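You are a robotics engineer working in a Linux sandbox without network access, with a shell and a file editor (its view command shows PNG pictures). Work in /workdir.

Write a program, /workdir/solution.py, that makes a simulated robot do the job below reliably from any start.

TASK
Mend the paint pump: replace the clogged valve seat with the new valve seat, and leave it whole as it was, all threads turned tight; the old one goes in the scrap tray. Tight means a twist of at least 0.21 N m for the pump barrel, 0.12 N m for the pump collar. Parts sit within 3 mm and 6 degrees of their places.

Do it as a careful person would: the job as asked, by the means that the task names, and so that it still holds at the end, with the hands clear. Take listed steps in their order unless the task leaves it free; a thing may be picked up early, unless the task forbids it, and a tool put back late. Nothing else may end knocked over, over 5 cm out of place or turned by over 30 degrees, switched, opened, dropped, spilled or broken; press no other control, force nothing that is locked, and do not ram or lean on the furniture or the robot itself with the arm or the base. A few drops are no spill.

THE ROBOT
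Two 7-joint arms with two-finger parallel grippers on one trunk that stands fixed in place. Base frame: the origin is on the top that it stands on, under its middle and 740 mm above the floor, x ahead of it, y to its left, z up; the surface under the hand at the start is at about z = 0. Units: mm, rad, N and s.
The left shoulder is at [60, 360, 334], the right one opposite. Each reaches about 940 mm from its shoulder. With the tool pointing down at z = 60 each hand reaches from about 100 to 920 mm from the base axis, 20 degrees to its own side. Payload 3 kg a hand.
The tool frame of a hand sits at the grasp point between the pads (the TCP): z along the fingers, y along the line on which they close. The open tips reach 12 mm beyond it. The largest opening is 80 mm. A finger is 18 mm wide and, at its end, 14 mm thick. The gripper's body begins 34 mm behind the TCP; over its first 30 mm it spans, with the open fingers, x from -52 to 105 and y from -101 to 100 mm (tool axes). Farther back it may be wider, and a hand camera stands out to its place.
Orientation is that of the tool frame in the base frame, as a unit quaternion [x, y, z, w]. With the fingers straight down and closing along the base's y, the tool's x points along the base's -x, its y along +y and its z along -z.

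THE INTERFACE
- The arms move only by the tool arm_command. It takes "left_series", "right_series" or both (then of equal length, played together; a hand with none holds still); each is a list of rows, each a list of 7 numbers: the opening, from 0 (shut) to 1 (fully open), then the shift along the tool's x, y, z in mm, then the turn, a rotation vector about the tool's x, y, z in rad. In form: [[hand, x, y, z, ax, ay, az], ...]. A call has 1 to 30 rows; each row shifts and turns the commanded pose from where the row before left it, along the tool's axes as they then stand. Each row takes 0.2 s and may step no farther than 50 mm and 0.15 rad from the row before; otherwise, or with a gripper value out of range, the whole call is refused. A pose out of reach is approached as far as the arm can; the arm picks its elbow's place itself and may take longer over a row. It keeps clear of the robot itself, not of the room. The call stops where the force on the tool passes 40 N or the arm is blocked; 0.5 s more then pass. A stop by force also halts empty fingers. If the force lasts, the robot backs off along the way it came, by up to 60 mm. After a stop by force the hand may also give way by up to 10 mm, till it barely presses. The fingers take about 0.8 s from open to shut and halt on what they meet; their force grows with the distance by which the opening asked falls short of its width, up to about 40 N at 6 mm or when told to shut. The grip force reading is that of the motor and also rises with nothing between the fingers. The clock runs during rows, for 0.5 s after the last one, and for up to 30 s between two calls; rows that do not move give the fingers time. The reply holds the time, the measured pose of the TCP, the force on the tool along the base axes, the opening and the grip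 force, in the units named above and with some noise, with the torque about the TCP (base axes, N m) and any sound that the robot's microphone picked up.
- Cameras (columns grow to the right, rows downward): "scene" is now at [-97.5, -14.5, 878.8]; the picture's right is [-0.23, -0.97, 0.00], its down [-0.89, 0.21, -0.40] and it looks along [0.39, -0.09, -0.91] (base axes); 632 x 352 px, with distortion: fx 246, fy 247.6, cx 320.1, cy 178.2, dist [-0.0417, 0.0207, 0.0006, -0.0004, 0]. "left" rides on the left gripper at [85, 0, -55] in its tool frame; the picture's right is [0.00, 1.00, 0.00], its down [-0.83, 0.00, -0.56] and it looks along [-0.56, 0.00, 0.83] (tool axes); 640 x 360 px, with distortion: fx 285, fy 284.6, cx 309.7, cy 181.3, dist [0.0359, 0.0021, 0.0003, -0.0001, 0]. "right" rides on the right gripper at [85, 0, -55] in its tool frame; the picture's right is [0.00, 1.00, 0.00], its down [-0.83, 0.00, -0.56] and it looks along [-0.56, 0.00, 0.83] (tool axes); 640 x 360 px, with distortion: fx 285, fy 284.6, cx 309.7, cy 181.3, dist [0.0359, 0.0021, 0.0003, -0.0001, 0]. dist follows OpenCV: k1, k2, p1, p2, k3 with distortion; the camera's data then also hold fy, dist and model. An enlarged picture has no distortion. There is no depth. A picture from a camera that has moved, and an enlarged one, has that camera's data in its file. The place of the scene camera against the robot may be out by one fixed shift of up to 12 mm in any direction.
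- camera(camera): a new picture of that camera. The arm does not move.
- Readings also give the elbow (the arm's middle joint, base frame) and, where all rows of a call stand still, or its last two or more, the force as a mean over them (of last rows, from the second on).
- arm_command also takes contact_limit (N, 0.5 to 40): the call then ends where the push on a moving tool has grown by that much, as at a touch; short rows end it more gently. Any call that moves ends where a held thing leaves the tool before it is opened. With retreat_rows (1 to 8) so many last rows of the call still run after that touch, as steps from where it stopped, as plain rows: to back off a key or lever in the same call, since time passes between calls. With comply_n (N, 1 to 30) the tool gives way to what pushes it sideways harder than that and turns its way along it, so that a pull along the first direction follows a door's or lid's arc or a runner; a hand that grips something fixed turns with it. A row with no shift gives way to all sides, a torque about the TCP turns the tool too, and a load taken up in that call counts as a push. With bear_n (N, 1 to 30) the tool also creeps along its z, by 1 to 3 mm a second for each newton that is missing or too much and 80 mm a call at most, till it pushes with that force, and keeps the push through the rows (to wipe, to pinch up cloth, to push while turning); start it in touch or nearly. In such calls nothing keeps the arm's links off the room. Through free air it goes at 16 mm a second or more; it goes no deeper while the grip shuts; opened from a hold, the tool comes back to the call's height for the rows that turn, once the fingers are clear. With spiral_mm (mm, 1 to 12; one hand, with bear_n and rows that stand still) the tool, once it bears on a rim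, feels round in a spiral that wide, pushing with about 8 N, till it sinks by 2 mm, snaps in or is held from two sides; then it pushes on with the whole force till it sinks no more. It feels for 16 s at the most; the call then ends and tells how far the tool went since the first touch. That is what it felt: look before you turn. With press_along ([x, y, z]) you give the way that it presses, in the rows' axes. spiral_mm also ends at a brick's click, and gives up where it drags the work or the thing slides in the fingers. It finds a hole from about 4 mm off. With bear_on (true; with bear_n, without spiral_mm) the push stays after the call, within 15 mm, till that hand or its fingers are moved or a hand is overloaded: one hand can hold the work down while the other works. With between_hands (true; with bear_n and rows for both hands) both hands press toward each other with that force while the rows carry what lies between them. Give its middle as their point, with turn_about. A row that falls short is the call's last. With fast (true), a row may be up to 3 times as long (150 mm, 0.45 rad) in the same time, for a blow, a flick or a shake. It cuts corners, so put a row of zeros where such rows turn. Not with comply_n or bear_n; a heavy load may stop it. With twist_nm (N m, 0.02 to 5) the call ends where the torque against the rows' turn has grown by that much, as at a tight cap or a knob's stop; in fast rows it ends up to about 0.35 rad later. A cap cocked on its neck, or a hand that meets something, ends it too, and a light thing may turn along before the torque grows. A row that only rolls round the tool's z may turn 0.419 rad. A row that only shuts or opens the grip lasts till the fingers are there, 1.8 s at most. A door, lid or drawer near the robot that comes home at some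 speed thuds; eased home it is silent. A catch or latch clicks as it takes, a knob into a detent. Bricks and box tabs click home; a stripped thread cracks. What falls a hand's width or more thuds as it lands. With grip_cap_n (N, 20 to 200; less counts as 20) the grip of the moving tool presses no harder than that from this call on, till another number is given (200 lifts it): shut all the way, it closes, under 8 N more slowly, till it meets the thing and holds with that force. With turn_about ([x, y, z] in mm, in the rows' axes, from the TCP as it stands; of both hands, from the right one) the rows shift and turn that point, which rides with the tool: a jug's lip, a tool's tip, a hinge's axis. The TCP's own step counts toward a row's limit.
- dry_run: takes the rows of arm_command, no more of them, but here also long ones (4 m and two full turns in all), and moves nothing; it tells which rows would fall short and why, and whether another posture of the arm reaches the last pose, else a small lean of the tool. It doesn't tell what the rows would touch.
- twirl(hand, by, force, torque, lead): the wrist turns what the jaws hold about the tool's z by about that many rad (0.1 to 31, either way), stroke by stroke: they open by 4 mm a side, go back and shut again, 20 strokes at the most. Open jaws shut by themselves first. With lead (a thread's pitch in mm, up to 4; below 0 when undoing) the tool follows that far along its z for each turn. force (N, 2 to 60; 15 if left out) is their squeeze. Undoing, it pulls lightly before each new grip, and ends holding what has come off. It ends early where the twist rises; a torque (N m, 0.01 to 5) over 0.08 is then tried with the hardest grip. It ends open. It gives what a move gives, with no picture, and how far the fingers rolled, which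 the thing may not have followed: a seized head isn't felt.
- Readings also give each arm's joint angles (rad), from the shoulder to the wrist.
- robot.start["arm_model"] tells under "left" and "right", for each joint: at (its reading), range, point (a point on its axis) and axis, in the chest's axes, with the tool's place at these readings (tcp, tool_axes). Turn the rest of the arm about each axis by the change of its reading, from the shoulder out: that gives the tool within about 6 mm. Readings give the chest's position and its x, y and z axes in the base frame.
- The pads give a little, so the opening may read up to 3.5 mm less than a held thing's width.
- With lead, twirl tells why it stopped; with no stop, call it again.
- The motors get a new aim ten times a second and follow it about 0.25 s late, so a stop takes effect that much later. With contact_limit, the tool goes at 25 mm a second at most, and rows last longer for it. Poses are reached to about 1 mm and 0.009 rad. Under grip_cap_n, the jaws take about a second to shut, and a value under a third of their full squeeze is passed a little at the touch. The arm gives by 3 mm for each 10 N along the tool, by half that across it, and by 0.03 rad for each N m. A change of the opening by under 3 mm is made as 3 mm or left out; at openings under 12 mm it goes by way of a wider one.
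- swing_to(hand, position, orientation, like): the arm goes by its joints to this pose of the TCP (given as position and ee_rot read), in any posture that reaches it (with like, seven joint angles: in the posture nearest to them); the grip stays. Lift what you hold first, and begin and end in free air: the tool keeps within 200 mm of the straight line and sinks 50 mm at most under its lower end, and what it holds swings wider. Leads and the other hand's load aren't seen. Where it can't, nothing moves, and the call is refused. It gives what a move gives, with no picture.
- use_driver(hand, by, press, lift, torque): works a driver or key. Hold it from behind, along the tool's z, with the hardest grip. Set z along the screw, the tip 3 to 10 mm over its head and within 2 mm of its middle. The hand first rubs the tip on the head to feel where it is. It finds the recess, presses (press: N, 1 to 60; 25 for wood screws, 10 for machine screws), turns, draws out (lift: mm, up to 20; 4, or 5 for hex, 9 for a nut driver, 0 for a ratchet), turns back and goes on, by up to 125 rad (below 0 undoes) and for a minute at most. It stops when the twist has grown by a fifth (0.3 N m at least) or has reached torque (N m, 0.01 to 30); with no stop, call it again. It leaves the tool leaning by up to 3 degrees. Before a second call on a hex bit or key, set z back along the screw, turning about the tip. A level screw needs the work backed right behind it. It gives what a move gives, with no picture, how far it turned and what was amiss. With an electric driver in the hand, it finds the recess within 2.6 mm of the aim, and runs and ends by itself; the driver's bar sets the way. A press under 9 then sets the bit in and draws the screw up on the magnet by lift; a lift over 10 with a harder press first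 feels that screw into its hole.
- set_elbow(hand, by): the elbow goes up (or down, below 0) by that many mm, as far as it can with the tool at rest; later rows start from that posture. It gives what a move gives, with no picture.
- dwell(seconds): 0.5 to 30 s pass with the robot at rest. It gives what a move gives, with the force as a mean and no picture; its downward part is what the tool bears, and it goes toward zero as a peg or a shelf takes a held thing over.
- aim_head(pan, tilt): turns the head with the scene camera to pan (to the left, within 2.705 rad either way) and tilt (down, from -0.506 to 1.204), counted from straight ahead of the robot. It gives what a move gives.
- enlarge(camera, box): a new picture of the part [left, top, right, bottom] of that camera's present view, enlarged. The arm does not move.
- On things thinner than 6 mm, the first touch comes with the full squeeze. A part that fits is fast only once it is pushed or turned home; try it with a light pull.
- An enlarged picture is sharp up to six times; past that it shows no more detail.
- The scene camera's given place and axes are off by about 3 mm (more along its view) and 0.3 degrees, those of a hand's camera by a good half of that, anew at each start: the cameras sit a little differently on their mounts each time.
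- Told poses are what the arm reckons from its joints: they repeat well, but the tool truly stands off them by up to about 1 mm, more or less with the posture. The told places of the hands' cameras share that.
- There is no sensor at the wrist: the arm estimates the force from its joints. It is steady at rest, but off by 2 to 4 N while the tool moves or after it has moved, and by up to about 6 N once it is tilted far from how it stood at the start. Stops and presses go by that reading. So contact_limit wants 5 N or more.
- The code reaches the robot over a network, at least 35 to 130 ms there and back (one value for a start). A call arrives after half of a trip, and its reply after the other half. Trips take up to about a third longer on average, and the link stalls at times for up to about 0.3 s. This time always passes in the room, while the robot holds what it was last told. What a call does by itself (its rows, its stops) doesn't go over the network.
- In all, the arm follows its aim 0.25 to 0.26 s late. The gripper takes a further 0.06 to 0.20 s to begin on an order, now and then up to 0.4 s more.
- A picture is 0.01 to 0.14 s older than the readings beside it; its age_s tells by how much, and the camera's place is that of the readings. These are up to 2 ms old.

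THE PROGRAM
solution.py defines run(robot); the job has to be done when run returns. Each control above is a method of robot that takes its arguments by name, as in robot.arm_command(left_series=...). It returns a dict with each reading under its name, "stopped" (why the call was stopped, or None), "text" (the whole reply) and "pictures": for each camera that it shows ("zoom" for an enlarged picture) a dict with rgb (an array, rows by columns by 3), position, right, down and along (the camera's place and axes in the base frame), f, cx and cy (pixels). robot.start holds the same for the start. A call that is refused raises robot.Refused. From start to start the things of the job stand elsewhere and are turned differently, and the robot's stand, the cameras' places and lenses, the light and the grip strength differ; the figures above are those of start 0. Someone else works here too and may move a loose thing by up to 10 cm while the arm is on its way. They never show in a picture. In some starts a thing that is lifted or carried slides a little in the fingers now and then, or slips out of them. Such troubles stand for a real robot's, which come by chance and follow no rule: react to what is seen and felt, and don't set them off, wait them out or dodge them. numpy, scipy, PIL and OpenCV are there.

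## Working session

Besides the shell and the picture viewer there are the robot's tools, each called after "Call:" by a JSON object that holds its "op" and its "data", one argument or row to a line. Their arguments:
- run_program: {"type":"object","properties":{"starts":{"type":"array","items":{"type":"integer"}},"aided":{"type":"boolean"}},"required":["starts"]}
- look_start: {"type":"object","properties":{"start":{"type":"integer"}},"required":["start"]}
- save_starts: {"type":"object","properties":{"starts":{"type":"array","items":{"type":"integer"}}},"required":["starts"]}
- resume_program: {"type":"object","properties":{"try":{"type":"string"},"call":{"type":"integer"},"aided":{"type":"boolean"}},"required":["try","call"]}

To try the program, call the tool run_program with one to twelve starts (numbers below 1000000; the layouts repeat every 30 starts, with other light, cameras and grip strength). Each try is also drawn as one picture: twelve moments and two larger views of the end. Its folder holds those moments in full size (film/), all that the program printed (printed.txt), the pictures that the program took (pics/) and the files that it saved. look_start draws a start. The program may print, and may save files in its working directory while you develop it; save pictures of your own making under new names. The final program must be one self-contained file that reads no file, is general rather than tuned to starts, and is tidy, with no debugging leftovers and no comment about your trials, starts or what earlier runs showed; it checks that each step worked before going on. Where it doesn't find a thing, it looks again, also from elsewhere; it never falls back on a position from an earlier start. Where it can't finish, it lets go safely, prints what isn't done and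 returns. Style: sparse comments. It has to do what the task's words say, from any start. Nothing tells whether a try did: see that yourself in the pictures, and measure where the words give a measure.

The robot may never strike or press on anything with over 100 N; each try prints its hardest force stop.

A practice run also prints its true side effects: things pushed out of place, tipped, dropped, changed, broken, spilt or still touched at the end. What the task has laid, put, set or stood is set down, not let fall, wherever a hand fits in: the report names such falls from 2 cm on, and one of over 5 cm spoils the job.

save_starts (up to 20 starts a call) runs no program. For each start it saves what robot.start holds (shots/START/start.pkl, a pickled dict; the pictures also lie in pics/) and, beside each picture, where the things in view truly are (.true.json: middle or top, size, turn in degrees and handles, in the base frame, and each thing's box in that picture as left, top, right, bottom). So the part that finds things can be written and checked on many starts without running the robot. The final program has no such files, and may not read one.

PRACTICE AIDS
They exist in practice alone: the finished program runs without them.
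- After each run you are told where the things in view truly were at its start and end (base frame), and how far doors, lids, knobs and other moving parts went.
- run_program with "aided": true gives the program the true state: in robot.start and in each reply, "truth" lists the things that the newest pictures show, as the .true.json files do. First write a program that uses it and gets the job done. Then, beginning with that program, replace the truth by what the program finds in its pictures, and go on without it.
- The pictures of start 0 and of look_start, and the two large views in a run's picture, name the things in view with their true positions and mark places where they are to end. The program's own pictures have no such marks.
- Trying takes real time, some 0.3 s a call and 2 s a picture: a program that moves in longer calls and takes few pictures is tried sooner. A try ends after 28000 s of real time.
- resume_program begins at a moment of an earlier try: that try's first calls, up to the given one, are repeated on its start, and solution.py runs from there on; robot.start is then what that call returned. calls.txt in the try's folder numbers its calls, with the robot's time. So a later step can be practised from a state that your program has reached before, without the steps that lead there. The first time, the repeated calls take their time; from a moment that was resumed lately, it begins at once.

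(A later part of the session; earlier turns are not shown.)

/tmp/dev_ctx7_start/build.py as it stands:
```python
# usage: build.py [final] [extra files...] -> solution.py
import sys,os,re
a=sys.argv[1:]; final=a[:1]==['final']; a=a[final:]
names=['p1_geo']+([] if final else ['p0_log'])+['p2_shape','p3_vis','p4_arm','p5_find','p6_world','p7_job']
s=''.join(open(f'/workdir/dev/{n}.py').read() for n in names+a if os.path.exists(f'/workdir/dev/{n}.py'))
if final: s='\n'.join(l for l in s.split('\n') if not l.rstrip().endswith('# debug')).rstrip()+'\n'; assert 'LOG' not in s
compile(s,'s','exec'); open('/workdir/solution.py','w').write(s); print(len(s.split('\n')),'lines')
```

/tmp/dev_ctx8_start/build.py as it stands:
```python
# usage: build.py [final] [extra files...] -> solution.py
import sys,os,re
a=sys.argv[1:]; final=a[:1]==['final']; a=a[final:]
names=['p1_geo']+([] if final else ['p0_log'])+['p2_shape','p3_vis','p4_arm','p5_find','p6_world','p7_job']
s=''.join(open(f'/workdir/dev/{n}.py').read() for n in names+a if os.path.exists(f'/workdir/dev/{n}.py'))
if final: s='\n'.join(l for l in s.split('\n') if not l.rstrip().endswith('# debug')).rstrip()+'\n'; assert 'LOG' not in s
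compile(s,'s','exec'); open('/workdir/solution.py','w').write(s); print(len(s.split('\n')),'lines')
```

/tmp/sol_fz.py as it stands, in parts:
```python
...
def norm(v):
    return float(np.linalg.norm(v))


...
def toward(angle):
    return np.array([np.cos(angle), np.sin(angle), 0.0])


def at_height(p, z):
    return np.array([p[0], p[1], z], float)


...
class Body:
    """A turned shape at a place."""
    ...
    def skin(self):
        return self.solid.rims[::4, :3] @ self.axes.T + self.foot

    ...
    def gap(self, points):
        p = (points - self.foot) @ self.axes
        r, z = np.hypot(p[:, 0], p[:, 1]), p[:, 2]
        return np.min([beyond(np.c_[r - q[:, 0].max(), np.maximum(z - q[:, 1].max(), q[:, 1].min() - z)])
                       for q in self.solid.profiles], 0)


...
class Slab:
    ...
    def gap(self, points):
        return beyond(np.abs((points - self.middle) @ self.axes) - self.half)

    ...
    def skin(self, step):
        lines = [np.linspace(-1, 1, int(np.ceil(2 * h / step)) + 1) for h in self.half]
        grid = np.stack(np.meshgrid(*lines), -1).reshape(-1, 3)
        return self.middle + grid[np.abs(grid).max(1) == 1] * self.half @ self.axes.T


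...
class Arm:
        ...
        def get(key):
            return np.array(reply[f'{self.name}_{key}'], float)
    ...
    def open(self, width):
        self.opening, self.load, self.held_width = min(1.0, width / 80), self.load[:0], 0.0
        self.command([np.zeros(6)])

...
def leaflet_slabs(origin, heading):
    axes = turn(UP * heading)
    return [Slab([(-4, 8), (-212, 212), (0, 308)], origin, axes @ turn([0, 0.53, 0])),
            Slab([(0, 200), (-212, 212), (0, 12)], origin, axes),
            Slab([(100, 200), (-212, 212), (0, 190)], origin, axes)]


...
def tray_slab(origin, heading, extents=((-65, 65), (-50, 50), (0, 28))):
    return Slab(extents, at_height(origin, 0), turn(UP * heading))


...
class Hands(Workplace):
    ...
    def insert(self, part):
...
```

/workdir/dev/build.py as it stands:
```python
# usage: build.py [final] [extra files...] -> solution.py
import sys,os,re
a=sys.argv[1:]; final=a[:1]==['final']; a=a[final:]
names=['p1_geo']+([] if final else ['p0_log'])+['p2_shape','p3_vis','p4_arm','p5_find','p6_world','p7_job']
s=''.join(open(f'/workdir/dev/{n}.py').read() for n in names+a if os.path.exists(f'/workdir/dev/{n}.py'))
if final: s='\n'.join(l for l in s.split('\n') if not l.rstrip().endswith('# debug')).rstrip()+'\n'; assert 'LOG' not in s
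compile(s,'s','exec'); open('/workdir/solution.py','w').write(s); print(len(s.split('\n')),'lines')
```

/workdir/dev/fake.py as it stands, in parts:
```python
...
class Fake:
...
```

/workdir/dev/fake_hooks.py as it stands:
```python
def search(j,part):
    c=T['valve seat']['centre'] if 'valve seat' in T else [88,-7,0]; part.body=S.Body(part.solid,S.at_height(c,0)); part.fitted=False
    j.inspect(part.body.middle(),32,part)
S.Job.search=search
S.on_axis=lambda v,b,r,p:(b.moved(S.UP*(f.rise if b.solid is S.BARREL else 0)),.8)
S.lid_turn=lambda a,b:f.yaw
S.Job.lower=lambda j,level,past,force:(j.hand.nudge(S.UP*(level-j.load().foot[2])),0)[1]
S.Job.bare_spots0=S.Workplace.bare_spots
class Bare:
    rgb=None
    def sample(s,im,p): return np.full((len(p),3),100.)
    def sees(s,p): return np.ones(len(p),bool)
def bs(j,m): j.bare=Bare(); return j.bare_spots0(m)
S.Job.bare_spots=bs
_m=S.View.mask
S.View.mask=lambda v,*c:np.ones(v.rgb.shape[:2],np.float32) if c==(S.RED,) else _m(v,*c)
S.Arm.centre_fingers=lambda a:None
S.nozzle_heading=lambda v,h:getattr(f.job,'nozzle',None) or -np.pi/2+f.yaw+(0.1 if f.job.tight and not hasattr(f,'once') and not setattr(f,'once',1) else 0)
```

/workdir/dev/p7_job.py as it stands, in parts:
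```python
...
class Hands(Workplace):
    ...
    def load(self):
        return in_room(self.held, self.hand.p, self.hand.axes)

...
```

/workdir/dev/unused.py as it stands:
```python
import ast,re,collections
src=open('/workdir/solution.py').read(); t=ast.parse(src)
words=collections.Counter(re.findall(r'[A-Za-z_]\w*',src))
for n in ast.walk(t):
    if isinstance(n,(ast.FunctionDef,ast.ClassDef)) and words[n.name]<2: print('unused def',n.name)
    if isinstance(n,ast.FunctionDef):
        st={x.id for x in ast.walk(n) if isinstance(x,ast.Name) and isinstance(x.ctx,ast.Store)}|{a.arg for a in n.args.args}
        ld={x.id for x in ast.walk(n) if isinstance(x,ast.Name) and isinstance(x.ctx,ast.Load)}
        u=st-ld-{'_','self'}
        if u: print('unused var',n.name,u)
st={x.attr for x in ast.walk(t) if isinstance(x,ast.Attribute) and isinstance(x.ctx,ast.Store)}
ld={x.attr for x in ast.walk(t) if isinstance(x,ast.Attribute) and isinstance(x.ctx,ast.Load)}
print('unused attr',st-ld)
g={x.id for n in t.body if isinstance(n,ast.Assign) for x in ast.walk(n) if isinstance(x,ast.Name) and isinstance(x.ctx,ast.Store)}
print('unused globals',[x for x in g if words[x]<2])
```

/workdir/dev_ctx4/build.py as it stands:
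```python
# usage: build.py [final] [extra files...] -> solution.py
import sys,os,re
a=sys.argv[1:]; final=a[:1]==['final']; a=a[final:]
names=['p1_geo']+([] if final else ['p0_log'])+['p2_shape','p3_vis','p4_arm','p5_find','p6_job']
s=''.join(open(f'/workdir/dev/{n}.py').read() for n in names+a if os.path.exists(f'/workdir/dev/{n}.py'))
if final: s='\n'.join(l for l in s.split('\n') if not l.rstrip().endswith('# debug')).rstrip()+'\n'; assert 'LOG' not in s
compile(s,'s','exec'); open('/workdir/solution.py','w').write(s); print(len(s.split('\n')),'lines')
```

```bash
cd /workdir && sed -n 1,10p dev/fake.py; sed -n 26,80p dev/fake.py; grep -h "PLAN strokes" runs/03[5-9]_start{34,64,44,74}/log.txt 2>/dev/null | head; python3 - <<'E'
import json,glob
for n in range(20):
    T={}
    for f in glob.glob(f'/workdir/shots/{n}/pics/*.true.json'):
        d=json.load(open(f)); d=d if isinstance(d,list) else d.get('things') or list(d.values())[0]
        for t in d: T[t['name']]=t
    g=lambda *ks:next(((T[k].get('centre') or T[k].get('top'))[:2]+[T[k].get('yaw')] for k in ks if k in T),None)
    print(n,'tub',g('pump barrel')[:2],'leaf',g('leaflet'),'tray',g('pump scrap','scrap tray'),'seat',g('valve seat'))
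E
```

```text
"""Kinematic stand-in with stubbed vision, to catch crashes and planning failures. usage: fake.py starts..."""
import pickle,json,sys,numpy as np,time,importlib.util,os,traceback
from scipy.spatial.transform import Rotation as Rot
from multiprocessing import Pool
spec=importlib.util.spec_from_file_location('sol',os.environ.get('SOL','/workdir/solution.py')); S=importlib.util.module_from_spec(spec); spec.loader.exec_module(S)
class Fake:
    class Refused(Exception): pass
    def __init__(s,n):
        s.start=pickle.load(open(f'/workdir/shots/{n}/start.pkl','rb')); s.T={t['name']:t for c in ('left','right','scene') for t in json.load(open(f'/workdir/shots/{n}/pics/000_{c}.true.json'))['things']}
        s.r=dict(s.start); s.r['text']=''; s.n=0; s.A={}; s.A={k:S.Arm(s,k) for k in ('left','right')}; s.rise=0; s.w={}; s.yaw=0; s.home=False
          elif side not in s.w: s.w[side]=min((S.norm(t.body.at(np.mean(t.band))-p),t.width) for t in s.job.parts if t.body)[1]
          s.r.update({side+'_grip_width':s.w.get(side,rows[-1][0]*80),side+'_joint angles':q.tolist()}); a.read(s.r)
        s.n+=1; s.r['time_s']+=.2*len(rows)+.6
        return dict(s.r)
    def pic(s,camera):
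        p=dict(s.start['pictures'][camera])
        if camera in s.A:
            a=s.A[camera]; L=a.camera.frame; p.update(position=a.p+a.axes@L.eye,right=a.axes@L.axes[:,0],down=a.axes@L.axes[:,1],along=a.axes@L.axes[:,2])
        return p
    def camera(s,camera): return dict(pictures={camera:s.pic(camera)})
    def enlarge(s,camera,box): return dict(pictures={'zoom':s.pic(camera)})
    def dry_run(s,**kw): assert all(len(v)<=30 for v in kw.values()); return dict(text='every row is in reach')
    def swing_to(s,hand,position,orientation,like): s.r[hand+'_joint angles']=like; s.A[hand].read(s.r); return dict(s.r)
    def aim_head(s,**kw): return dict(s.r)
    def dwell(s,**kw): s.r['time_s']+=.6; return dict(s.r)
def one(n):
    os.makedirs(f'/tmp/fake/{n}',exist_ok=True); os.chdir(f'/tmp/fake/{n}')
    for f in ('log.txt','shots.pkl'):
        if os.path.exists(f): os.remove(f)
    f=Fake(n); t=time.time(); T=f.T
    S.LOG.shot=lambda *a:None
    S.find_tub=lambda v:S.at_height((T.get('paint tub') or T['pump barrel'])['centre'],0)
    hl=np.radians(T['leaflet']['yaw']+90); S.find_leaflet=lambda v:(S.at_height(T['leaflet']['centre'],0)-96.5*S.toward(hl),hl)
    tr=T.get('pump scrap') or T['scrap tray']; S.find_tray=lambda v:(S.at_height(tr.get('centre') or tr['top'],0),np.radians(tr['yaw']))
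    S.nozzle_heading=lambda v,h:getattr(f.job,'nozzle',None) or -np.pi/2
    S.fit=lambda scene,spread,r=0:(list(scene(np.zeros(len(spread)))),np.zeros(len(spread)))[1]
    S.View.match=lambda v,b,shifts=np.zeros((1,3)),slack=0:.8-.001*np.linalg.norm(shifts,axis=1)-.01*abs(np.sin(S.lean(b.axes)))
    S.Part.likeness=lambda p,v,b:.8
    exec(open('/workdir/dev/fake_hooks.py').read(),dict(S=S,f=f,T=T,np=np))
    _i=S.Job.__init__; S.Job.__init__=lambda j,r:(_i(j,r),setattr(f,'job',j))[0]
    try: S.run(f); out='ok'
    except Exception as e: out='ERR '+' | '.join(l.strip() for l in traceback.format_exc().split('\n')[-12:] if l.strip() and not set(l.strip())<=set('~^'))[-200:]
    return f"{n} {out} calls {f.n} sim {f.r['time_s']:.0f} cpu {time.time()-t:.0f} "+' '.join(' '.join(l[12:].split()).replace('.','').replace('[0 0 0]','')[:150] for l in open('log.txt') if 'PLAN' in l or 'TROUBLE' in l)
if __name__=='__main__':
    with Pool(min(os.cpu_count(),10),maxtasksperchild=1) as P:
        for o in P.imap(one,map(int,sys.argv[1:])): print(o,flush=True)
  89.2 PLAN strokes l [60. 40.]
 691.4 PLAN strokes l [ 60. 150.]
 794.4 PLAN strokes l [ 60. 150.]
  93.4 PLAN strokes l [60. 70.]
  93.2 PLAN strokes l [60. 70.]
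0 tub [350.0, 100.0] leaf [615.0, 11.0, -88.0] tray [188.0, -114.0, -144.0] seat [371.0, -109.0, 58.0]
1 tub [300.0, 50.0] leaf [589.0, -190.0, -90.0] tray [180.0, -144.0, -80.0] seat [119.0, -14.0, -70.0]
2 tub [250.0, 100.0] leaf [531.0, 25.0, -94.0] tray [291.0, -91.0, -110.0] seat None
3 tub [350.0, 150.0] leaf [604.0, 67.0, -93.0] tray [161.0, 1.0, 46.0] seat [416.0, 18.0, 115.0]
4 tub [300.0, 150.0] leaf [499.0, -31.0, -89.0] tray [245.0, -118.0, -129.0] seat [331.0, 19.0, -172.0]
5 tub [350.0, 100.0] leaf [630.0, -155.0, -97.0] tray [176.0, -73.0, -69.0] seat [466.0, -21.0, 120.0]
6 tub [300.0, 150.0] leaf [562.0, -113.0, -99.0] tray [174.0, -61.0, -166.0] seat [169.0, 157.0, 17.0]
7 tub [350.0, 150.0] leaf [639.0, -36.0, -89.0] tray [358.0, -174.0, -116.0] seat [446.0, -45.0, -130.0]
8 tub [350.0, 100.0] leaf [612.0, -47.0, -81.0] tray [330.0, -179.0, 143.0] seat [272.0, -28.0, 150.0]
9 tub [350.0, 100.0] leaf [582.0, -235.0, -84.0] tray [289.0, -176.0, -111.0] seat [243.0, -29.0, -175.0]
10 tub [200.0, 100.0] leaf [451.0, -212.0, -94.0] tray [186.0, -194.0, -106.0] seat [116.0, -48.0, -39.0]
11 tub [300.0, 100.0] leaf [572.0, -69.0, -85.0] tray [104.0, -114.0, -179.0] seat [302.0, -81.0, 17.0]
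12 tub [300.0, 150.0] leaf [532.0, -7.0, -90.0] tray [175.0, -167.0, -91.0] seat [180.0, -14.0, -137.0]
13 tub [350.0, 150.0] leaf [602.0, -3.0, -79.0] tray [148.0, -90.0, -5.0] seat [213.0, 39.0, 139.0]
14 tub [300.0, 150.0] leaf [509.0, -181.0, -74.0] tray [136.0, -111.0, -38.0] seat [169.0, 149.0, 70.0]
15 tub [350.0, 100.0] leaf [616.0, -71.0, -98.0] tray [358.0, -179.0, -83.0] seat [245.0, -48.0, -139.0]
16 tub [250.0, 100.0] leaf [461.0, -194.0, -94.0] tray [216.0, -154.0, 57.0] seat [134.0, -16.0, -70.0]
17 tub [300.0, 150.0] leaf [555.0, 61.0, -100.0] tray [328.0, -185.0, -64.0] seat [344.0, -12.0, -113.0]
18 tub [300.0, 150.0] leaf [557.0, -15.0, -100.0] tray [165.0, -95.0, -118.0] seat [318.0, 24.0, -119.0]
19 tub [350.0, 150.0] leaf [590.0, -70.0, -85.0] tray [336.0, -103.0, -111.0] seat [202.0, -108.0, 68.0]
```

```bash
cd /workdir && cat > dev/fuzzl.py <<'E'
"""layout fuzz: whole fake run on random tight layouts. seed0 n"""
import sys; sys.path.insert(0,'/workdir/dev')
import fake; from fake import *
def one(seed):
    rng=np.random.default_rng(seed); _i=Fake.__init__
    tub=np.array([rng.choice([200,250,300,350,400]),rng.choice([0,50,100,150]),178.])
    leaf=tub+[rng.uniform(190,235),rng.uniform(-340,0),0]; ly=rng.uniform(-102,-75)
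    hl=np.radians(ly+90); L=S.leaflet_slabs(S.at_height(leaf,0)-96.5*S.toward(hl),hl)
    others=L+S.STAND+[S.Body(S.POT,S.at_height(tub,0)),S.Body(S.BASE,[60,-360,0]),S.Body(S.BASE,[60,360,0])]
    while True:
        tray=np.array([rng.uniform(100,370),rng.uniform(-200,10),4]); ty=rng.uniform(-180,180); sl=S.tray_slab(tray,np.radians(ty))
        if min(o.gap(sl.skin(10)).min() for o in others)>15: break
    while True:
        seat=np.array([rng.uniform(85,470),rng.uniform(-115,160),10])
        if min(o.gap(seat[None]).min() for o in others+[sl])>42 and S.norm(seat-tub*[1,1,0])<240: break
    def init(s,n):
        _i(s,0); s.T={'pump barrel':dict(centre=tub),'leaflet':dict(centre=leaf,yaw=ly),'pump scrap':dict(top=tray.tolist(),yaw=ty),'valve seat':dict(centre=seat)}
    Fake.__init__=init
    import io,contextlib; b=io.StringIO()
    with contextlib.redirect_stdout(b): o=fake.one(seed)
    return f"{'ok ' if 'Done:' in b.getvalue() else 'FAIL'} T{tub[:2].astype(int)} L{(leaf-tub)[:2].astype(int)}{ly:.0f} S{(seat-tub)[:2].astype(int)} "+o.replace(' ok ',' ')
if __name__=='__main__':
    s0,n=int(sys.argv[1]),int(sys.argv[2])
    with Pool(2,maxtasksperchild=1) as P:
        for o in P.imap(one,range(s0,s0+n)): print(o,flush=True)
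E
SOL=/tmp/sol_fz.py OMP_NUM_THREADS=1 nohup python3 dev/fuzzl.py 1000 40 > /tmp/fl.txt 2>&1 &
sleep 570; cut -c1-250 /tmp/fl.txt
```

```text
ok  T[250 100] L[ 217 -179]-97 S[ -69 -162] 1000 calls 244 sim 640 cpu 21 strokes l [ 50 150] parking [380 240 0] [50 65] cag r  pop r  old l [345 9 9] new l [300 9 9] pop r  cag r  barrel l [50 65]
ok  T[400 100] L[ 190 -276]-79 S[-217  -80] 1001 calls 292 sim 692 cpu 27 strokes r [180 90] parking [ 380 -150 0] [140 65] cag r [135 0 0] pop r [135 0 0] old l  new l [330 0 0] pop l [330 0 0] cag l [330 0 0] barrel r [500 65]
ok  T[350  50] L[206 -85]-91 S[-218   66] 1002 calls 243 sim 627 cpu 22 strokes l [ 80 150] parking [380 210 0] [80 65] cag l [60 0 0] pop l [60 0 0] old l [45 0 0] new r [0 9 9] pop r [30 0 0] cag r [30 0 0] barrel l [80 65]
ok  T[250   0] L[ 201 -171]-84 S[-120   32] 1003 calls 444 sim 932 cpu 49 strokes r [70 40] parking [530 180 0] [160 65] cag r [165 0 0] pop r [165 0 0] old l  tub r [ 25 125] LE the new seat cannot be reached ['mend:2101', 'insert:1701', 'fetch:1676
ok  T[350   0] L[ 195 -292]-92 S[-139  150] 1004 calls 243 sim 630 cpu 24 strokes l [ 80 150] parking [500 60 0] [80 65] cag l [45 0 0] pop l [45 0 0] old l [30 0 0] new r  pop r  cag r  barrel l [80 65]
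ok  T[300   0] L[ 231 -242]-85 S[-206  120] 1005 calls 242 sim 623 cpu 27 strokes l [ 70 150] parking [350 150 0] [70 65] cag l [45 0 0] pop l [45 0 0] old l [30 0 0] new r [15 17 17] pop r [135 0 0] cag r [135 0 0] barrel l [70 65]
ok  T[300  50] L[ 217 -238]-96 S[89 74] 1006 calls 237 sim 600 cpu 25 strokes l [ 70 150] parking [410 390 0] [70 65] cag l [45 0 0] pop l [45 0 0] old l [30 0 0] new l [210 -30 -30] pop l [150 0 0] cag l [150 0 0] barrel l [70 65]
ok  T[200   0] L[ 226 -121]-97 S[125 140] 1007 calls 249 sim 638 cpu 25 strokes l [ 50 140] parking [410 390 0] [70 65] cag l [105 0 0] pop l [105 0 0] old l [45 9 9] new l [285 0 0] pop l [270 0 0] cag l [270 0 0] barrel l [70 65]
ok  T[250   0] L[ 226 -266]-75 S[ -3 117] 1008 calls 351 sim 780 cpu 34 strokes r [70 60] parking [500 60 0] [110 65] cag r [105 0 0] pop r [105 0 0] old l [105 0 0] new r [285 -30 -30] pop r [135 0 0] cag r [135 0 0] barrel r [110 65]
ok  T[350   0] L[ 204 -323]-94 S[-157   58] 1009 calls 244 sim 634 cpu 26 strokes l [ 80 150] parking [500 60 0] [80 65] cag l [45 0 0] pop l [45 0 0] old l [30 0 0] new r [210 9 9] pop r [210 0 0] cag r [210 0 0] barrel l [80 65]
ok  T[350   0] L[214 -27]-76 S[-164  125] 1010 calls 241 sim 622 cpu 26 strokes r [180 150] parking [380 240 0] [200 65] cag r [195 0 0] pop r [195 0 0] old l  new r  pop r  cag r  barrel r [560 65]
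ok  T[250  50] L[ 215 -267]-100 S[213 106] 1011 calls 237 sim 602 cpu 24 strokes l [ 50 150] parking [410 420 0] [70 65] cag l [45 0 0] pop l [45 0 0] old l [30 0 0] new l [75 0 0] pop l [30 0 0] cag l [30 0 0] barrel l [70 65]
ok  T[350  50] L[ 225 -258]-79 S[-214  107] 1012 calls 237 sim 600 cpu 30 strokes r [180 150] parking [530 240 0] [160 65] cag r [165 0 0] pop r [165 0 0] old r [150 0 0] new r [75 0 0] pop r [30 0 0] cag r [30 0 0] barrel r [520 65]
ok  T[200 150] L[ 193 -111]-90 S[  45 -234] 1013 calls 350 sim 841 cpu 39 strokes l [300 70] parking [410 360 0] [430 65] cag r  pop r  old l [240 41 41] new r [0 9 9] pop r  cag r  barrel l [783 65]
ok  T[300  50] L[216 -34]-75 S[-144  -18] 1014 calls 440 sim 905 cpu 44 strokes l [70 40] parking [410 300 0] [70 65] cag l [45 0 0] pop l [45 0 0] old l [30 0 0] tub l [ 50 -100] LE the new seat cannot be reached ['mend:2101', 'insert:1701', 'fetch:
ok  T[300  50] L[ 217 -121]-99 S[-90 -94] 1015 calls 240 sim 608 cpu 25 strokes l [ 70 150] parking [380 210 0] [70 65] cag l [45 0 0] pop l [45 0 0] old l [30 0 0] new l [ 75 -17 -17] pop l [15 0 0] cag l [15 0 0] barrel l [70 65]
ok  T[350   0] L[ 209 -219]-86 S[-44 127] 1016 calls 241 sim 620 cpu 32 strokes r [180 150] parking [560 120 0] [140 65] cag r [135 0 0] pop r [135 0 0] old l  new l [285 -17 -17] pop l [315 0 0] cag l [315 0 0] barrel r [500 65]
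ok  T[400 150] L[226  -9]-86 S[-133 -178] 1017 calls 237 sim 589 cpu 23 strokes l [ 90 150] parking [410 330 0] [90 65] cag l [75 0 0] pop l [75 0 0] old l [60 9 9] new l  pop l [15 0 0] cag l [15 0 0] barrel l [90 65]
ok  T[400 100] L[210 -43]-80 S[ -62 -126] 1018 calls 286 sim 664 cpu 31 strokes r [180 90] parking [ 500 -240 0] [140 65] cag r [135 0 0] pop r [135 0 0] old r [150 0 0] new r [30 -9 -9] pop r [30 0 0] cag r [30 0 0] barrel r [500 65]
ok  T[250   0] L[ 207 -181]-80 S[176 153] 1019 calls 447 sim 934 cpu 36 strokes r [70 40] parking [380 420 0] [-60 65] cag r [315 0 0] pop r [315 0 0] old l  new l [30 0 0] pop l  cag l  barrel r [-60 65]
ok  T[400 100] L[ 202 -314]-83 S[-160   25] 1020 calls 283 sim 676 cpu 26 strokes l [ 90 100] parking [560 120 0] [70 65] cag l [60 0 0] pop l [60 0 0] old l [60 9 9] new r [30 0 0] pop r [30 0 0] cag r [30 0 0] barrel l [70 65]
ok  T[200  50] L[193  -2]-99 S[-101   87] 1021 calls 447 sim 960 cpu 45 strokes r [60 40] parking [ 380 -270 0] [-70 65] cag r [270 0 0] pop r [270 0 0] old l [90 -9 -9] LE the new seat cannot be reached ['mend:2101', 'insert:1701', 'fetch:1676', 'se
ok  T[400   0] L[ 231 -139]-85 S[ 21 121] 1022 calls 241 sim 622 cpu 25 strokes r [180 150] parking [ 440 -210 0] [270 65] cag r [300 0 0] pop r [300 0 0] old r [300 0 0] new r [255 -26 -26] pop r [240 0 0] cag r [240 0 0] barrel r [630 65]
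ok  T[250  50] L[230 -30]-82 S[-114  -45] 1023 calls 235 sim 608 cpu 34 strokes l [ 50 150] parking [410 330 0] [70 65] cag l [45 0 0] pop l [45 0 0] old l [30 0 0] tub r [ 25 100] LE the new seat cannot be reached ['mend:2101', 'insert:1701', 'fetch
ok  T[300  50] L[ 201 -214]-78 S[-125   66] 1024 calls 392 sim 838 cpu 33 strokes l [70 50] parking [440 150 0] [70 65] cag l [45 0 0] pop l [45 0 0] old l [30 0 0] new r [345 -9 -9] pop r [345 0 0] cag r [345 0 0] barrel l [70 65]
ok  T[350 150] L[ 218 -284]-95 S[  72 -202] 1025 calls 237 sim 587 cpu 22 strokes l [ 70 150] parking [500 210 0] [70 65] cag l [75 0 0] pop l [60 0 0] old l [60 0 0] new l [15 0 0] pop l [15 0 0] cag l [15 0 0] barrel l [70 65]
ok  T[350   0] L[ 216 -273]-101 S[ 95 -88] 1026 calls 238 sim 625 cpu 38 strokes l [ 80 150] parking [380 180 0] [80 65] cag l [45 0 0] pop l [45 0 0] old l [30 0 0] tub l [-50 50] LE the new seat cannot be reached ['mend:2101', 'insert:1701', 'fetch
ok  T[350   0] L[ 215 -147]-102 S[ 96 132] 1027 calls 237 sim 604 cpu 26 strokes l [ 80 150] parking [410 390 0] [80 65] cag l [45 0 0] pop l [45 0 0] old l [30 0 0] new l [270 0 0] pop l [210 0 0] cag l [210 0 0] barrel l [80 65]
ok  T[300 150] L[ 207 -110]-97 S[-193  -22] 1028 calls 243 sim 617 cpu 24 strokes l [ 60 150] parking [410 360 0] [60 65] cag r  pop r  old r [0 9 9] new r [30 9 9] pop r  cag r  barrel l [60 65]
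ok  T[300 150] L[ 227 -323]-97 S[-123  -38] 1029 calls 248 sim 647 cpu 30 strokes l [ 60 150] parking [410 270 0] [60 65] cag r  pop r  old l [345 9 9] new r [ 15 -17 -17] pop r  cag r  barrel l [60 65]
ok  T[250   0] L[191 -63]-86 S[-136   10] 1030 calls 447 sim 950 cpu 55 strokes r [70 40] parking [ 410 -390 0] [-60 65] cag r [315 0 0] pop r [315 0 0] old l  tub r [ -0 150] LE the new seat cannot be reached ['mend:2101', 'insert:1701', 'fetch:1676
ok  T[400 100] L[ 232 -114]-84 S[-201   19] 1031 calls 246 sim 638 cpu 27 strokes l [ 90 150] parking [440 -60 0] [220 65] cag l [225 0 0] pop l [225 0 0] old l [210 0 0] new r  pop r  cag r  barrel l [220 65]
ok  T[300 150] L[200  -1]-83 S[-119  -60] 1032 calls 453 sim 948 cpu 39 strokes l [60 40] parking [410 450 0] [60 65] cag r  pop r  old l [345 9 9] new r [ 60 -17 -17] pop r  cag r  barrel l [60 65]
ok  T[300 150] L[229 -26]-85 S[-107  -85] 1033 calls 243 sim 616 cpu 25 strokes l [ 60 150] parking [410 420 0] [60 65] cag r  pop r  old r  new r [ 60 -17 -17] pop r  cag r  barrel l [60 65]
ok  T[350 150] L[ 197 -313]-77 S[-204 -124] 1034 calls 324 sim 729 cpu 28 strokes l [70 70] parking [500 210 0] [70 65] cag l [75 0 0] pop l [60 0 0] old l [60 0 0] new l [225 0 0] pop l [195 0 0] cag l [195 0 0] barrel l [70 65]
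ok  T[200  50] L[207 -71]-77 S[ -15 -123] 1035 calls 319 sim 769 cpu 34 strokes l [320 80] parking [410 300 0] [450 65] cag r  pop r  old l [0 9 9] new l [105 -26 -26] pop r  cag r  barrel l [793 65]
```

```bash
cd /workdir && pkill -f fuzzl
python3 dev/build.py
```

```text
2200 lines
```

Call:
{"op": "run_program", "data": {
  "starts": [130,131,132,133,134,135,136,137,138,139,152,154]
}}

```text
start 130: the program ran to its end; ended at 947 s after 609 calls; force stops 0; side effects: none; picture: runs/043_start130/film.png
truly, at the start (base frame, mm): valve seat middle [116.0, -48.0, 10.0], turned -39.0 degrees; pump barrel middle [200.0, 100.0, 178.0], turned -90.0 degrees; pump collar middle [200.0, 100.0, 222.0], turned -90.0 degrees; pump head middle [200.0, 79.0, 270.0], turned -90.0 degrees; pump scrap top [186.0, -194.0, 4.0], turned -106.0 degrees; easel back leg middle [803.0, 300.0, 553.0], turned to -0.0 degrees (shut 0.0, open 30.0); table easel middle [816.0, 448.0, 605.0], turned 175.0 degrees; leaflet middle [451.0, -212.0, 133.0], turned -94.0 degrees
truly, at the end (base frame, mm): pump plunger middle [201.0, 101.0, 236.0], turned -93.0 degrees; pump barrel middle [201.0, 101.0, 178.0], turned 108.0 degrees; pump collar middle [201.0, 101.0, 222.0], turned 108.0 degrees; pump head middle [200.0, 80.0, 270.0], turned -93.0 degrees; clogged valve seat middle [188.0, -195.0, 14.0], turned 15.0 degrees; pump scrap top [186.0, -194.0, 4.0], turned -106.0 degrees
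truly, parts that move: easel back leg turns from 0 (shut) to 30 (open) degrees: -0 at the start, -0 to -0 on the way, -0 at the end
Done: the new seat is fitted, the threads are tight and the old seat is in the tray.

start 131: the program ran to its end; ended at 886 s after 618 calls; force stops 0; side effects: none; picture: runs/043_start131/film.png
truly, at the start (base frame, mm): valve seat middle [302.0, -81.0, 10.0], turned 18.0 degrees; pump barrel middle [300.0, 100.0, 178.0], turned -90.0 degrees; pump collar middle [300.0, 100.0, 222.0], turned -90.0 degrees; pump head middle [300.0, 79.0, 270.0], turned -90.0 degrees; pump scrap top [104.0, -114.0, 4.0], turned -179.0 degrees; leaflet middle [572.0, -69.0, 133.0], turned -85.0 degrees; easel back leg middle [903.0, 301.0, 553.0], turned to -0.0 degrees (shut 0.0, open 30.0)
truly, at the end (base frame, mm): pump plunger middle [300.0, 101.0, 236.0], turned -97.0 degrees; pump barrel middle [301.0, 101.0, 178.0], turned 49.0 degrees; pump collar middle [301.0, 101.0, 222.0], turned 49.0 degrees; pump head middle [298.0, 81.0, 270.0], turned -97.0 degrees; clogged valve seat middle [104.0, -113.0, 14.0], turned -147.0 degrees; pump scrap top [104.0, -114.0, 4.0], turned -179.0 degrees
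truly, parts that move: easel back leg turns from 0 (shut) to 30 (open) degrees: -0 at the start, -0 to -0 on the way, -0 at the end
Done: the new seat is fitted, the threads are tight and the old seat is in the tray.

start 132: the program ran to its end; ended at 854 s after 571 calls; force stops 0; side effects: none; picture: runs/043_start132/film.png
truly, at the start (base frame, mm): valve seat middle [180.0, -14.0, 10.0], turned -137.0 degrees; pump barrel middle [300.0, 150.0, 178.0], turned -90.0 degrees; pump collar middle [300.0, 150.0, 222.0], turned -90.0 degrees; pump head middle [300.0, 129.0, 270.0], turned -90.0 degrees; pump scrap top [175.0, -167.0, 4.0], turned -91.0 degrees; leaflet middle [532.0, -7.0, 133.0], turned -90.0 degrees; paint tub middle [300.0, 150.0, 72.0], turned -90.0 degrees
truly, at the end (base frame, mm): pump plunger middle [302.0, 151.0, 236.0], turned -105.0 degrees; pump barrel middle [303.0, 151.0, 178.0], turned 37.0 degrees; pump collar middle [303.0, 151.0, 222.0], turned 37.0 degrees; pump head middle [297.0, 131.0, 270.0], turned -105.0 degrees; clogged valve seat middle [178.0, -168.0, 14.0], turned -90.0 degrees; pump scrap top [175.0, -167.0, 4.0], turned -91.0 degrees
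Done: the new seat is fitted, the threads are tight and the old seat is in the tray.

start 133: the program ran to its end; ended at 844 s after 567 calls; force stops 0; side effects: none; picture: runs/043_start133/film.png
truly, at the start (base frame, mm): valve seat middle [213.0, 39.0, 10.0], turned 139.0 degrees; pump barrel middle [350.0, 150.0, 178.0], turned -90.0 degrees; pump collar middle [350.0, 150.0, 222.0], turned -90.0 degrees; pump head middle [350.0, 129.0, 270.0], turned -90.0 degrees; pump scrap top [148.0, -90.0, 4.0], turned -5.0 degrees; leaflet middle [602.0, -3.0, 133.0], turned -79.0 degrees
truly, at the end (base frame, mm): pump plunger middle [353.0, 151.0, 236.0], turned -95.0 degrees; pump barrel middle [353.0, 152.0, 178.0], turned -162.0 degrees; pump collar middle [353.0, 152.0, 222.0], turned -162.0 degrees; pump head middle [351.0, 131.0, 270.0], turned -95.0 degrees; clogged valve seat middle [148.0, -95.0, 14.0], turned -59.0 degrees; pump scrap top [148.0, -90.0, 4.0], turned -5.0 degrees
Done: the new seat is fitted, the threads are tight and the old seat is in the tray.

start 134: the program ran to its end; ended at 1086 s after 710 calls; force stops 0; side effects: none; picture: runs/043_start134/film.png
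truly, at the start (base frame, mm): valve seat middle [169.0, 149.0, 10.0], turned 70.0 degrees; pump barrel middle [300.0, 150.0, 178.0], turned -90.0 degrees; pump collar middle [300.0, 150.0, 222.0], turned -90.0 degrees; pump head middle [300.0, 129.0, 270.0], turned -90.0 degrees; pump scrap top [136.0, -111.0, 4.0], turned -38.0 degrees; paint tub middle [300.0, 150.0, 72.0], turned -90.0 degrees
truly, at the end (base frame, mm): pump plunger middle [303.0, 152.0, 236.0], turned -93.0 degrees; pump barrel middle [303.0, 152.0, 178.0], turned 38.0 degrees; pump collar middle [303.0, 152.0, 222.0], turned 38.0 degrees; pump head middle [302.0, 131.0, 270.0], turned -93.0 degrees; clogged valve seat middle [134.0, -116.0, 14.0], turned -92.0 degrees; pump scrap top [136.0, -111.0, 4.0], turned -38.0 degrees
Done: the new seat is fitted, the threads are tight and the old seat is in the tray.

start 135: the program ran to its end; ended at 829 s after 574 calls; force stops 0; side effects: none; picture: runs/043_start135/film.png
truly, at the start (base frame, mm): valve seat middle [245.0, -48.0, 10.0], turned -139.0 degrees; pump barrel middle [350.0, 100.0, 178.0], turned -90.0 degrees; pump collar middle [350.0, 100.0, 222.0], turned -90.0 degrees; pump head middle [350.0, 79.0, 270.0], turned -90.0 degrees; pump scrap top [358.0, -179.0, 4.0], turned -83.0 degrees; leaflet middle [616.0, -71.0, 133.0], turned -98.0 degrees; paint tub middle [350.0, 100.0, 72.0], turned -90.0 degrees; scrap tray middle [358.0, -179.0, 14.0], turned -83.0 degrees
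truly, at the end (base frame, mm): pump plunger middle [351.0, 101.0, 236.0], turned -93.0 degrees; pump barrel middle [351.0, 101.0, 178.0], turned 57.0 degrees; pump collar middle [351.0, 101.0, 222.0], turned 57.0 degrees; pump head middle [350.0, 80.0, 270.0], turned -93.0 degrees; clogged valve seat middle [358.0, -184.0, 14.0], turned -106.0 degrees; pump scrap top [358.0, -179.0, 4.0], turned -83.0 degrees
Done: the new seat is fitted, the threads are tight and the old seat is in the tray.

start 136: the program ran to its end; ended at 874 s after 570 calls; force stops 0; side effects: none; picture: runs/043_start136/film.png
truly, at the start (base frame, mm): valve seat middle [134.0, -16.0, 10.0], turned -70.0 degrees; pump barrel middle [250.0, 100.0, 178.0], turned -90.0 degrees; pump collar middle [250.0, 100.0, 222.0], turned -90.0 degrees; pump head middle [250.0, 79.0, 270.0], turned -90.0 degrees; pump scrap top [216.0, -154.0, 4.0], turned 57.0 degrees; leaflet middle [461.0, -194.0, 133.0], turned -94.0 degrees
truly, at the end (base frame, mm): pump plunger middle [250.0, 98.0, 236.0], turned -96.0 degrees; pump barrel middle [250.0, 98.0, 178.0], turned 53.0 degrees; pump collar middle [250.0, 98.0, 222.0], turned 53.0 degrees; pump head middle [247.0, 77.0, 270.0], turned -96.0 degrees; clogged valve seat middle [214.0, -156.0, 14.0], turned -91.0 degrees; pump scrap top [216.0, -154.0, 4.0], turned 57.0 degrees
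Done: the new seat is fitted, the threads are tight and the old seat is in the tray.

start 137: the program ran to its end; ended at 859 s after 607 calls; force stops 0; side effects: none; picture: runs/043_start137/film.png
truly, at the start (base frame, mm): valve seat middle [344.0, -12.0, 10.0], turned -113.0 degrees; pump barrel middle [300.0, 150.0, 178.0], turned -90.0 degrees; pump collar middle [300.0, 150.0, 222.0], turned -90.0 degrees; pump head middle [300.0, 129.0, 270.0], turned -90.0 degrees; pump scrap top [328.0, -185.0, 4.0], turned -64.0 degrees; paint tub middle [300.0, 150.0, 72.0], turned -90.0 degrees; leaflet middle [555.0, 61.0, 133.0], turned -100.0 degrees
truly, at the end (base frame, mm): valve seat middle [304.0, 151.0, 146.0], turned -122.0 degrees; pump plunger middle [304.0, 151.0, 236.0], turned -101.0 degrees; pump barrel middle [303.0, 151.0, 178.0], turned 39.0 degrees; pump collar middle [303.0, 151.0, 222.0], turned 39.0 degrees; pump head middle [300.0, 131.0, 270.0], turned -101.0 degrees; clogged valve seat middle [330.0, -188.0, 14.0], turned -90.0 degrees; pump scrap top [328.0, -185.0, 4.0], turned -64.0 degrees
Done: the new seat is fitted, the threads are tight and the old seat is in the tray.

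start 138: the program ran to its end; ended at 926 s after 604 calls; force stops 0; side effects: none; picture: runs/043_start138/film.png
truly, at the start (base frame, mm): valve seat middle [318.0, 24.0, 10.0], turned -119.0 degrees; pump barrel middle [300.0, 150.0, 178.0], turned -90.0 degrees; pump collar middle [300.0, 150.0, 222.0], turned -90.0 degrees; pump head middle [300.0, 129.0, 270.0], turned -90.0 degrees; pump scrap top [165.0, -94.0, 4.0], turned -118.0 degrees; leaflet middle [557.0, -14.0, 133.0], turned -100.0 degrees; paint tub middle [300.0, 150.0, 72.0], turned -90.0 degrees
truly, at the end (base frame, mm): pump plunger middle [302.0, 150.0, 236.0], turned -99.0 degrees; pump barrel middle [301.0, 150.0, 178.0], turned 41.0 degrees; pump collar middle [301.0, 150.0, 222.0], turned 41.0 degrees; pump head middle [299.0, 130.0, 270.0], turned -99.0 degrees; clogged valve seat middle [165.0, -99.0, 14.0], turned -88.0 degrees; pump scrap top [165.0, -94.0, 4.0], turned -118.0 degrees
Done: the new seat is fitted, the threads are tight and the old seat is in the tray.

start 139: the program ran to its end; ended at 770 s after 525 calls; force stops 0; side effects: none; picture: runs/043_start139/film.png
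truly, at the start (base frame, mm): valve seat middle [202.0, -108.0, 10.0], turned 68.0 degrees; pump plunger middle [350.0, 150.0, 236.0], turned -90.0 degrees; pump barrel middle [350.0, 150.0, 178.0], turned -90.0 degrees; pump collar middle [350.0, 150.0, 222.0], turned -90.0 degrees; pump head middle [350.0, 129.0, 270.0], turned -90.0 degrees; pump scrap top [336.0, -103.0, 4.0], turned -111.0 degrees; leaflet middle [590.0, -70.0, 133.0], turned -85.0 degrees; paint tub middle [350.0, 150.0, 72.0], turned -90.0 degrees
truly, at the end (base frame, mm): pump plunger middle [351.0, 152.0, 236.0], turned -99.0 degrees; pump barrel middle [351.0, 152.0, 178.0], turned 48.0 degrees; pump collar middle [351.0, 152.0, 222.0], turned 48.0 degrees; pump head middle [348.0, 132.0, 270.0], turned -99.0 degrees; clogged valve seat middle [337.0, -107.0, 14.0], turned -105.0 degrees; pump scrap top [336.0, -103.0, 4.0], turned -111.0 degrees
Done: the new seat is fitted, the threads are tight and the old seat is in the tray.

start 152: the program ran to its end; ended at 916 s after 602 calls; force stops 0; side effects: none; picture: runs/043_start152/film.png
truly, at the start (base frame, mm): pump barrel middle [250.0, 100.0, 178.0], turned -90.0 degrees; pump collar middle [250.0, 100.0, 222.0], turned -90.0 degrees; pump head middle [250.0, 79.0, 270.0], turned -90.0 degrees; pump scrap top [291.0, -91.0, 4.0], turned -110.0 degrees; leaflet middle [531.0, 25.0, 133.0], turned -94.0 degrees; paint tub middle [250.0, 100.0, 72.0], turned -90.0 degrees
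truly, at the end (base frame, mm): pump plunger middle [250.0, 99.0, 236.0], turned -96.0 degrees; pump barrel middle [249.0, 99.0, 178.0], turned 58.0 degrees; pump collar middle [249.0, 99.0, 222.0], turned 58.0 degrees; pump head middle [248.0, 79.0, 270.0], turned -96.0 degrees; clogged valve seat middle [291.0, -91.0, 14.0], turned -104.0 degrees; pump scrap top [291.0, -91.0, 4.0], turned -110.0 degrees
Done: the new seat is fitted, the threads are tight and the old seat is in the tray.

start 154: the program ran to its end; ended at 1326 s after 963 calls; force stops 0; side effects: none; picture: runs/043_start154/film.png
truly, at the start (base frame, mm): valve seat middle [331.0, 19.0, 10.0], turned -172.0 degrees; pump barrel middle [300.0, 150.0, 178.0], turned -90.0 degrees; pump collar middle [300.0, 150.0, 222.0], turned -90.0 degrees; pump head middle [300.0, 129.0, 270.0], turned -90.0 degrees; pump scrap top [245.0, -118.0, 4.0], turned -129.0 degrees; leaflet middle [499.0, -31.0, 133.0], turned -89.0 degrees
truly, at the end (base frame, mm): pump plunger middle [301.0, 150.0, 236.0], turned -97.0 degrees; pump barrel middle [301.0, 150.0, 178.0], turned 39.0 degrees; pump collar middle [301.0, 150.0, 222.0], turned 39.0 degrees; pump head middle [299.0, 130.0, 270.0], turned -97.0 degrees; clogged valve seat middle [246.0, -120.0, 14.0], turned -90.0 degrees; pump scrap top [245.0, -118.0, 4.0], turned -129.0 degrees
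Done: the new seat is fitted, the threads are tight and the old seat is in the tray.
```

```bash
cd /workdir; for d in runs/043_*; do echo "== ${d#runs/043_} $(grep -c leant $d/log.txt) $(grep -h 'TROUBLE' $d/log.txt | sed 's/  */ /g' | cut -c1-70 | tr '\n' ';') $(grep -h ' stroke ' $d/log.txt | tail -3 | sed 's/  */ /g; s/^ *[0-9.]* stroke//' | tr '\n' ';') $(grep -h 'twist' $d/log.txt | tail -1 | sed 's/  */ /g')"; done; grep -h "heard" runs/043_*/log.txt | grep -o "heard: [a-z ]*" | sort | uniq -c
```

```text
== start130 0  494.6 TROUBLE the new seat slipped from the left hand ['mend:2101', ';  [-17.2 -0.1 0.6] rise 0.06 0.29; [-17.2 -2. -1.3] rise 0.0 0.0; [-17.2 -2.5 -3.8] rise 0.0 -0.22;  930.1 twist 0.76 [1.1 1.7 6. ]
== start131 0  398.0 TROUBLE the old seat slipped from the left hand ['mend:2098', ';  [-17.2 -0.1 -0.2] rise 0.08 -0.05; [-17.2 0. -0.2] rise 0.0 -0.27; [-17.2 -6.3 -6.5] rise 0.0 -0.12;  869.1 twist 0.43 [-1.3 -1.8 4.6]
== start132 0   [-17.2 0.1 -0.1] rise 0.37 0.47; [-17.2 -2.8 -2.9] rise 0.28 0.33; [-17.2 -10.5 -13.3] rise 0.28 0.42;  837.3 twist 0.5 [-0.3 0.6 3.3]
== start133 0   [-17.2 -0.2 1. ] rise 0.21 0.18; [-17.2 0.1 1.1] rise 0.03 -0.05; [-17.2 -6.2 -5.1] rise 0.04 0.28;  829.5 twist 1.14 [-4.9 3.1 4.3]
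== start134 0   [-17.2 -0.1 0. ] rise 0.4 0.44; [-17.2 0.1 0.1] rise 0.21 0.12; [-17.2 -4.7 -4.6] rise 0.2 0.42; 1068.8 twist 1.2 [ 0.9 5.5 10. ]
== start135 0   [-17.2 -0.1 0.5] rise 0.25 0.1; [-17.2 0. 0.5] rise 0.08 0.01; [-17.2 -3. -2.5] rise 0.0 0.06;  811.7 twist 0.89 [-1. 0.9 13.3]
== start136 0   [-17.2 0.1 0.6] rise 0.33 0.46; [-17.2 -0.3 0.2] rise 0.13 -0.0; [-17.2 -7.8 -7.6] rise 0.14 0.33;  856.5 twist 0.86 [ 1.9 -2. 3.5]
== start137 0   [-17.2 0.1 -0.3] rise 0.34 0.37; [-17.2 -1.4 -1.7] rise 0.24 0.32; [-17.2 -8.2 -9.9] rise 0.24 0.42;  842.4 twist 1.03 [1.2 0.8 1. ]
== start138 0   [-17.2 0. -0.5] rise 0.0 -0.05; [-17.2 -0. -0.5] rise 0.0 -0.16; [-17.2 -7.6 -8.1] rise 0.0 -0.11;  908.9 twist 1.26 [-0.9 2.7 4.8]
== start139 0   [-17.2 0.1 0.5] rise 0.27 0.45; [-17.2 -1.4 -0.9] rise 0.12 0.07; [-17.2 -5.1 -6.1] rise 0.09 0.26;  754.8 twist 0.82 [-2.9 -0.4 5.3]
== start152 0   [-17.2 0.1 -0.4] rise 0.61 0.73; [-17.2 0.1 -0.3] rise 0.5 0.59; [-17.2 -3.5 -3.8] rise 0.44 0.55;  880.8 twist -0.26 [-1.5 0. 0.5]
== start154 0   [-17.2 -0. -0.4] rise 0.35 0.31; [-17.2 -0.1 -0.4] rise 0.23 0.3; [-17.2 -6.2 -6.6] rise 0.11 0.04; 1310.1 twist 0.41 [0.7 1.9 3.6]
```

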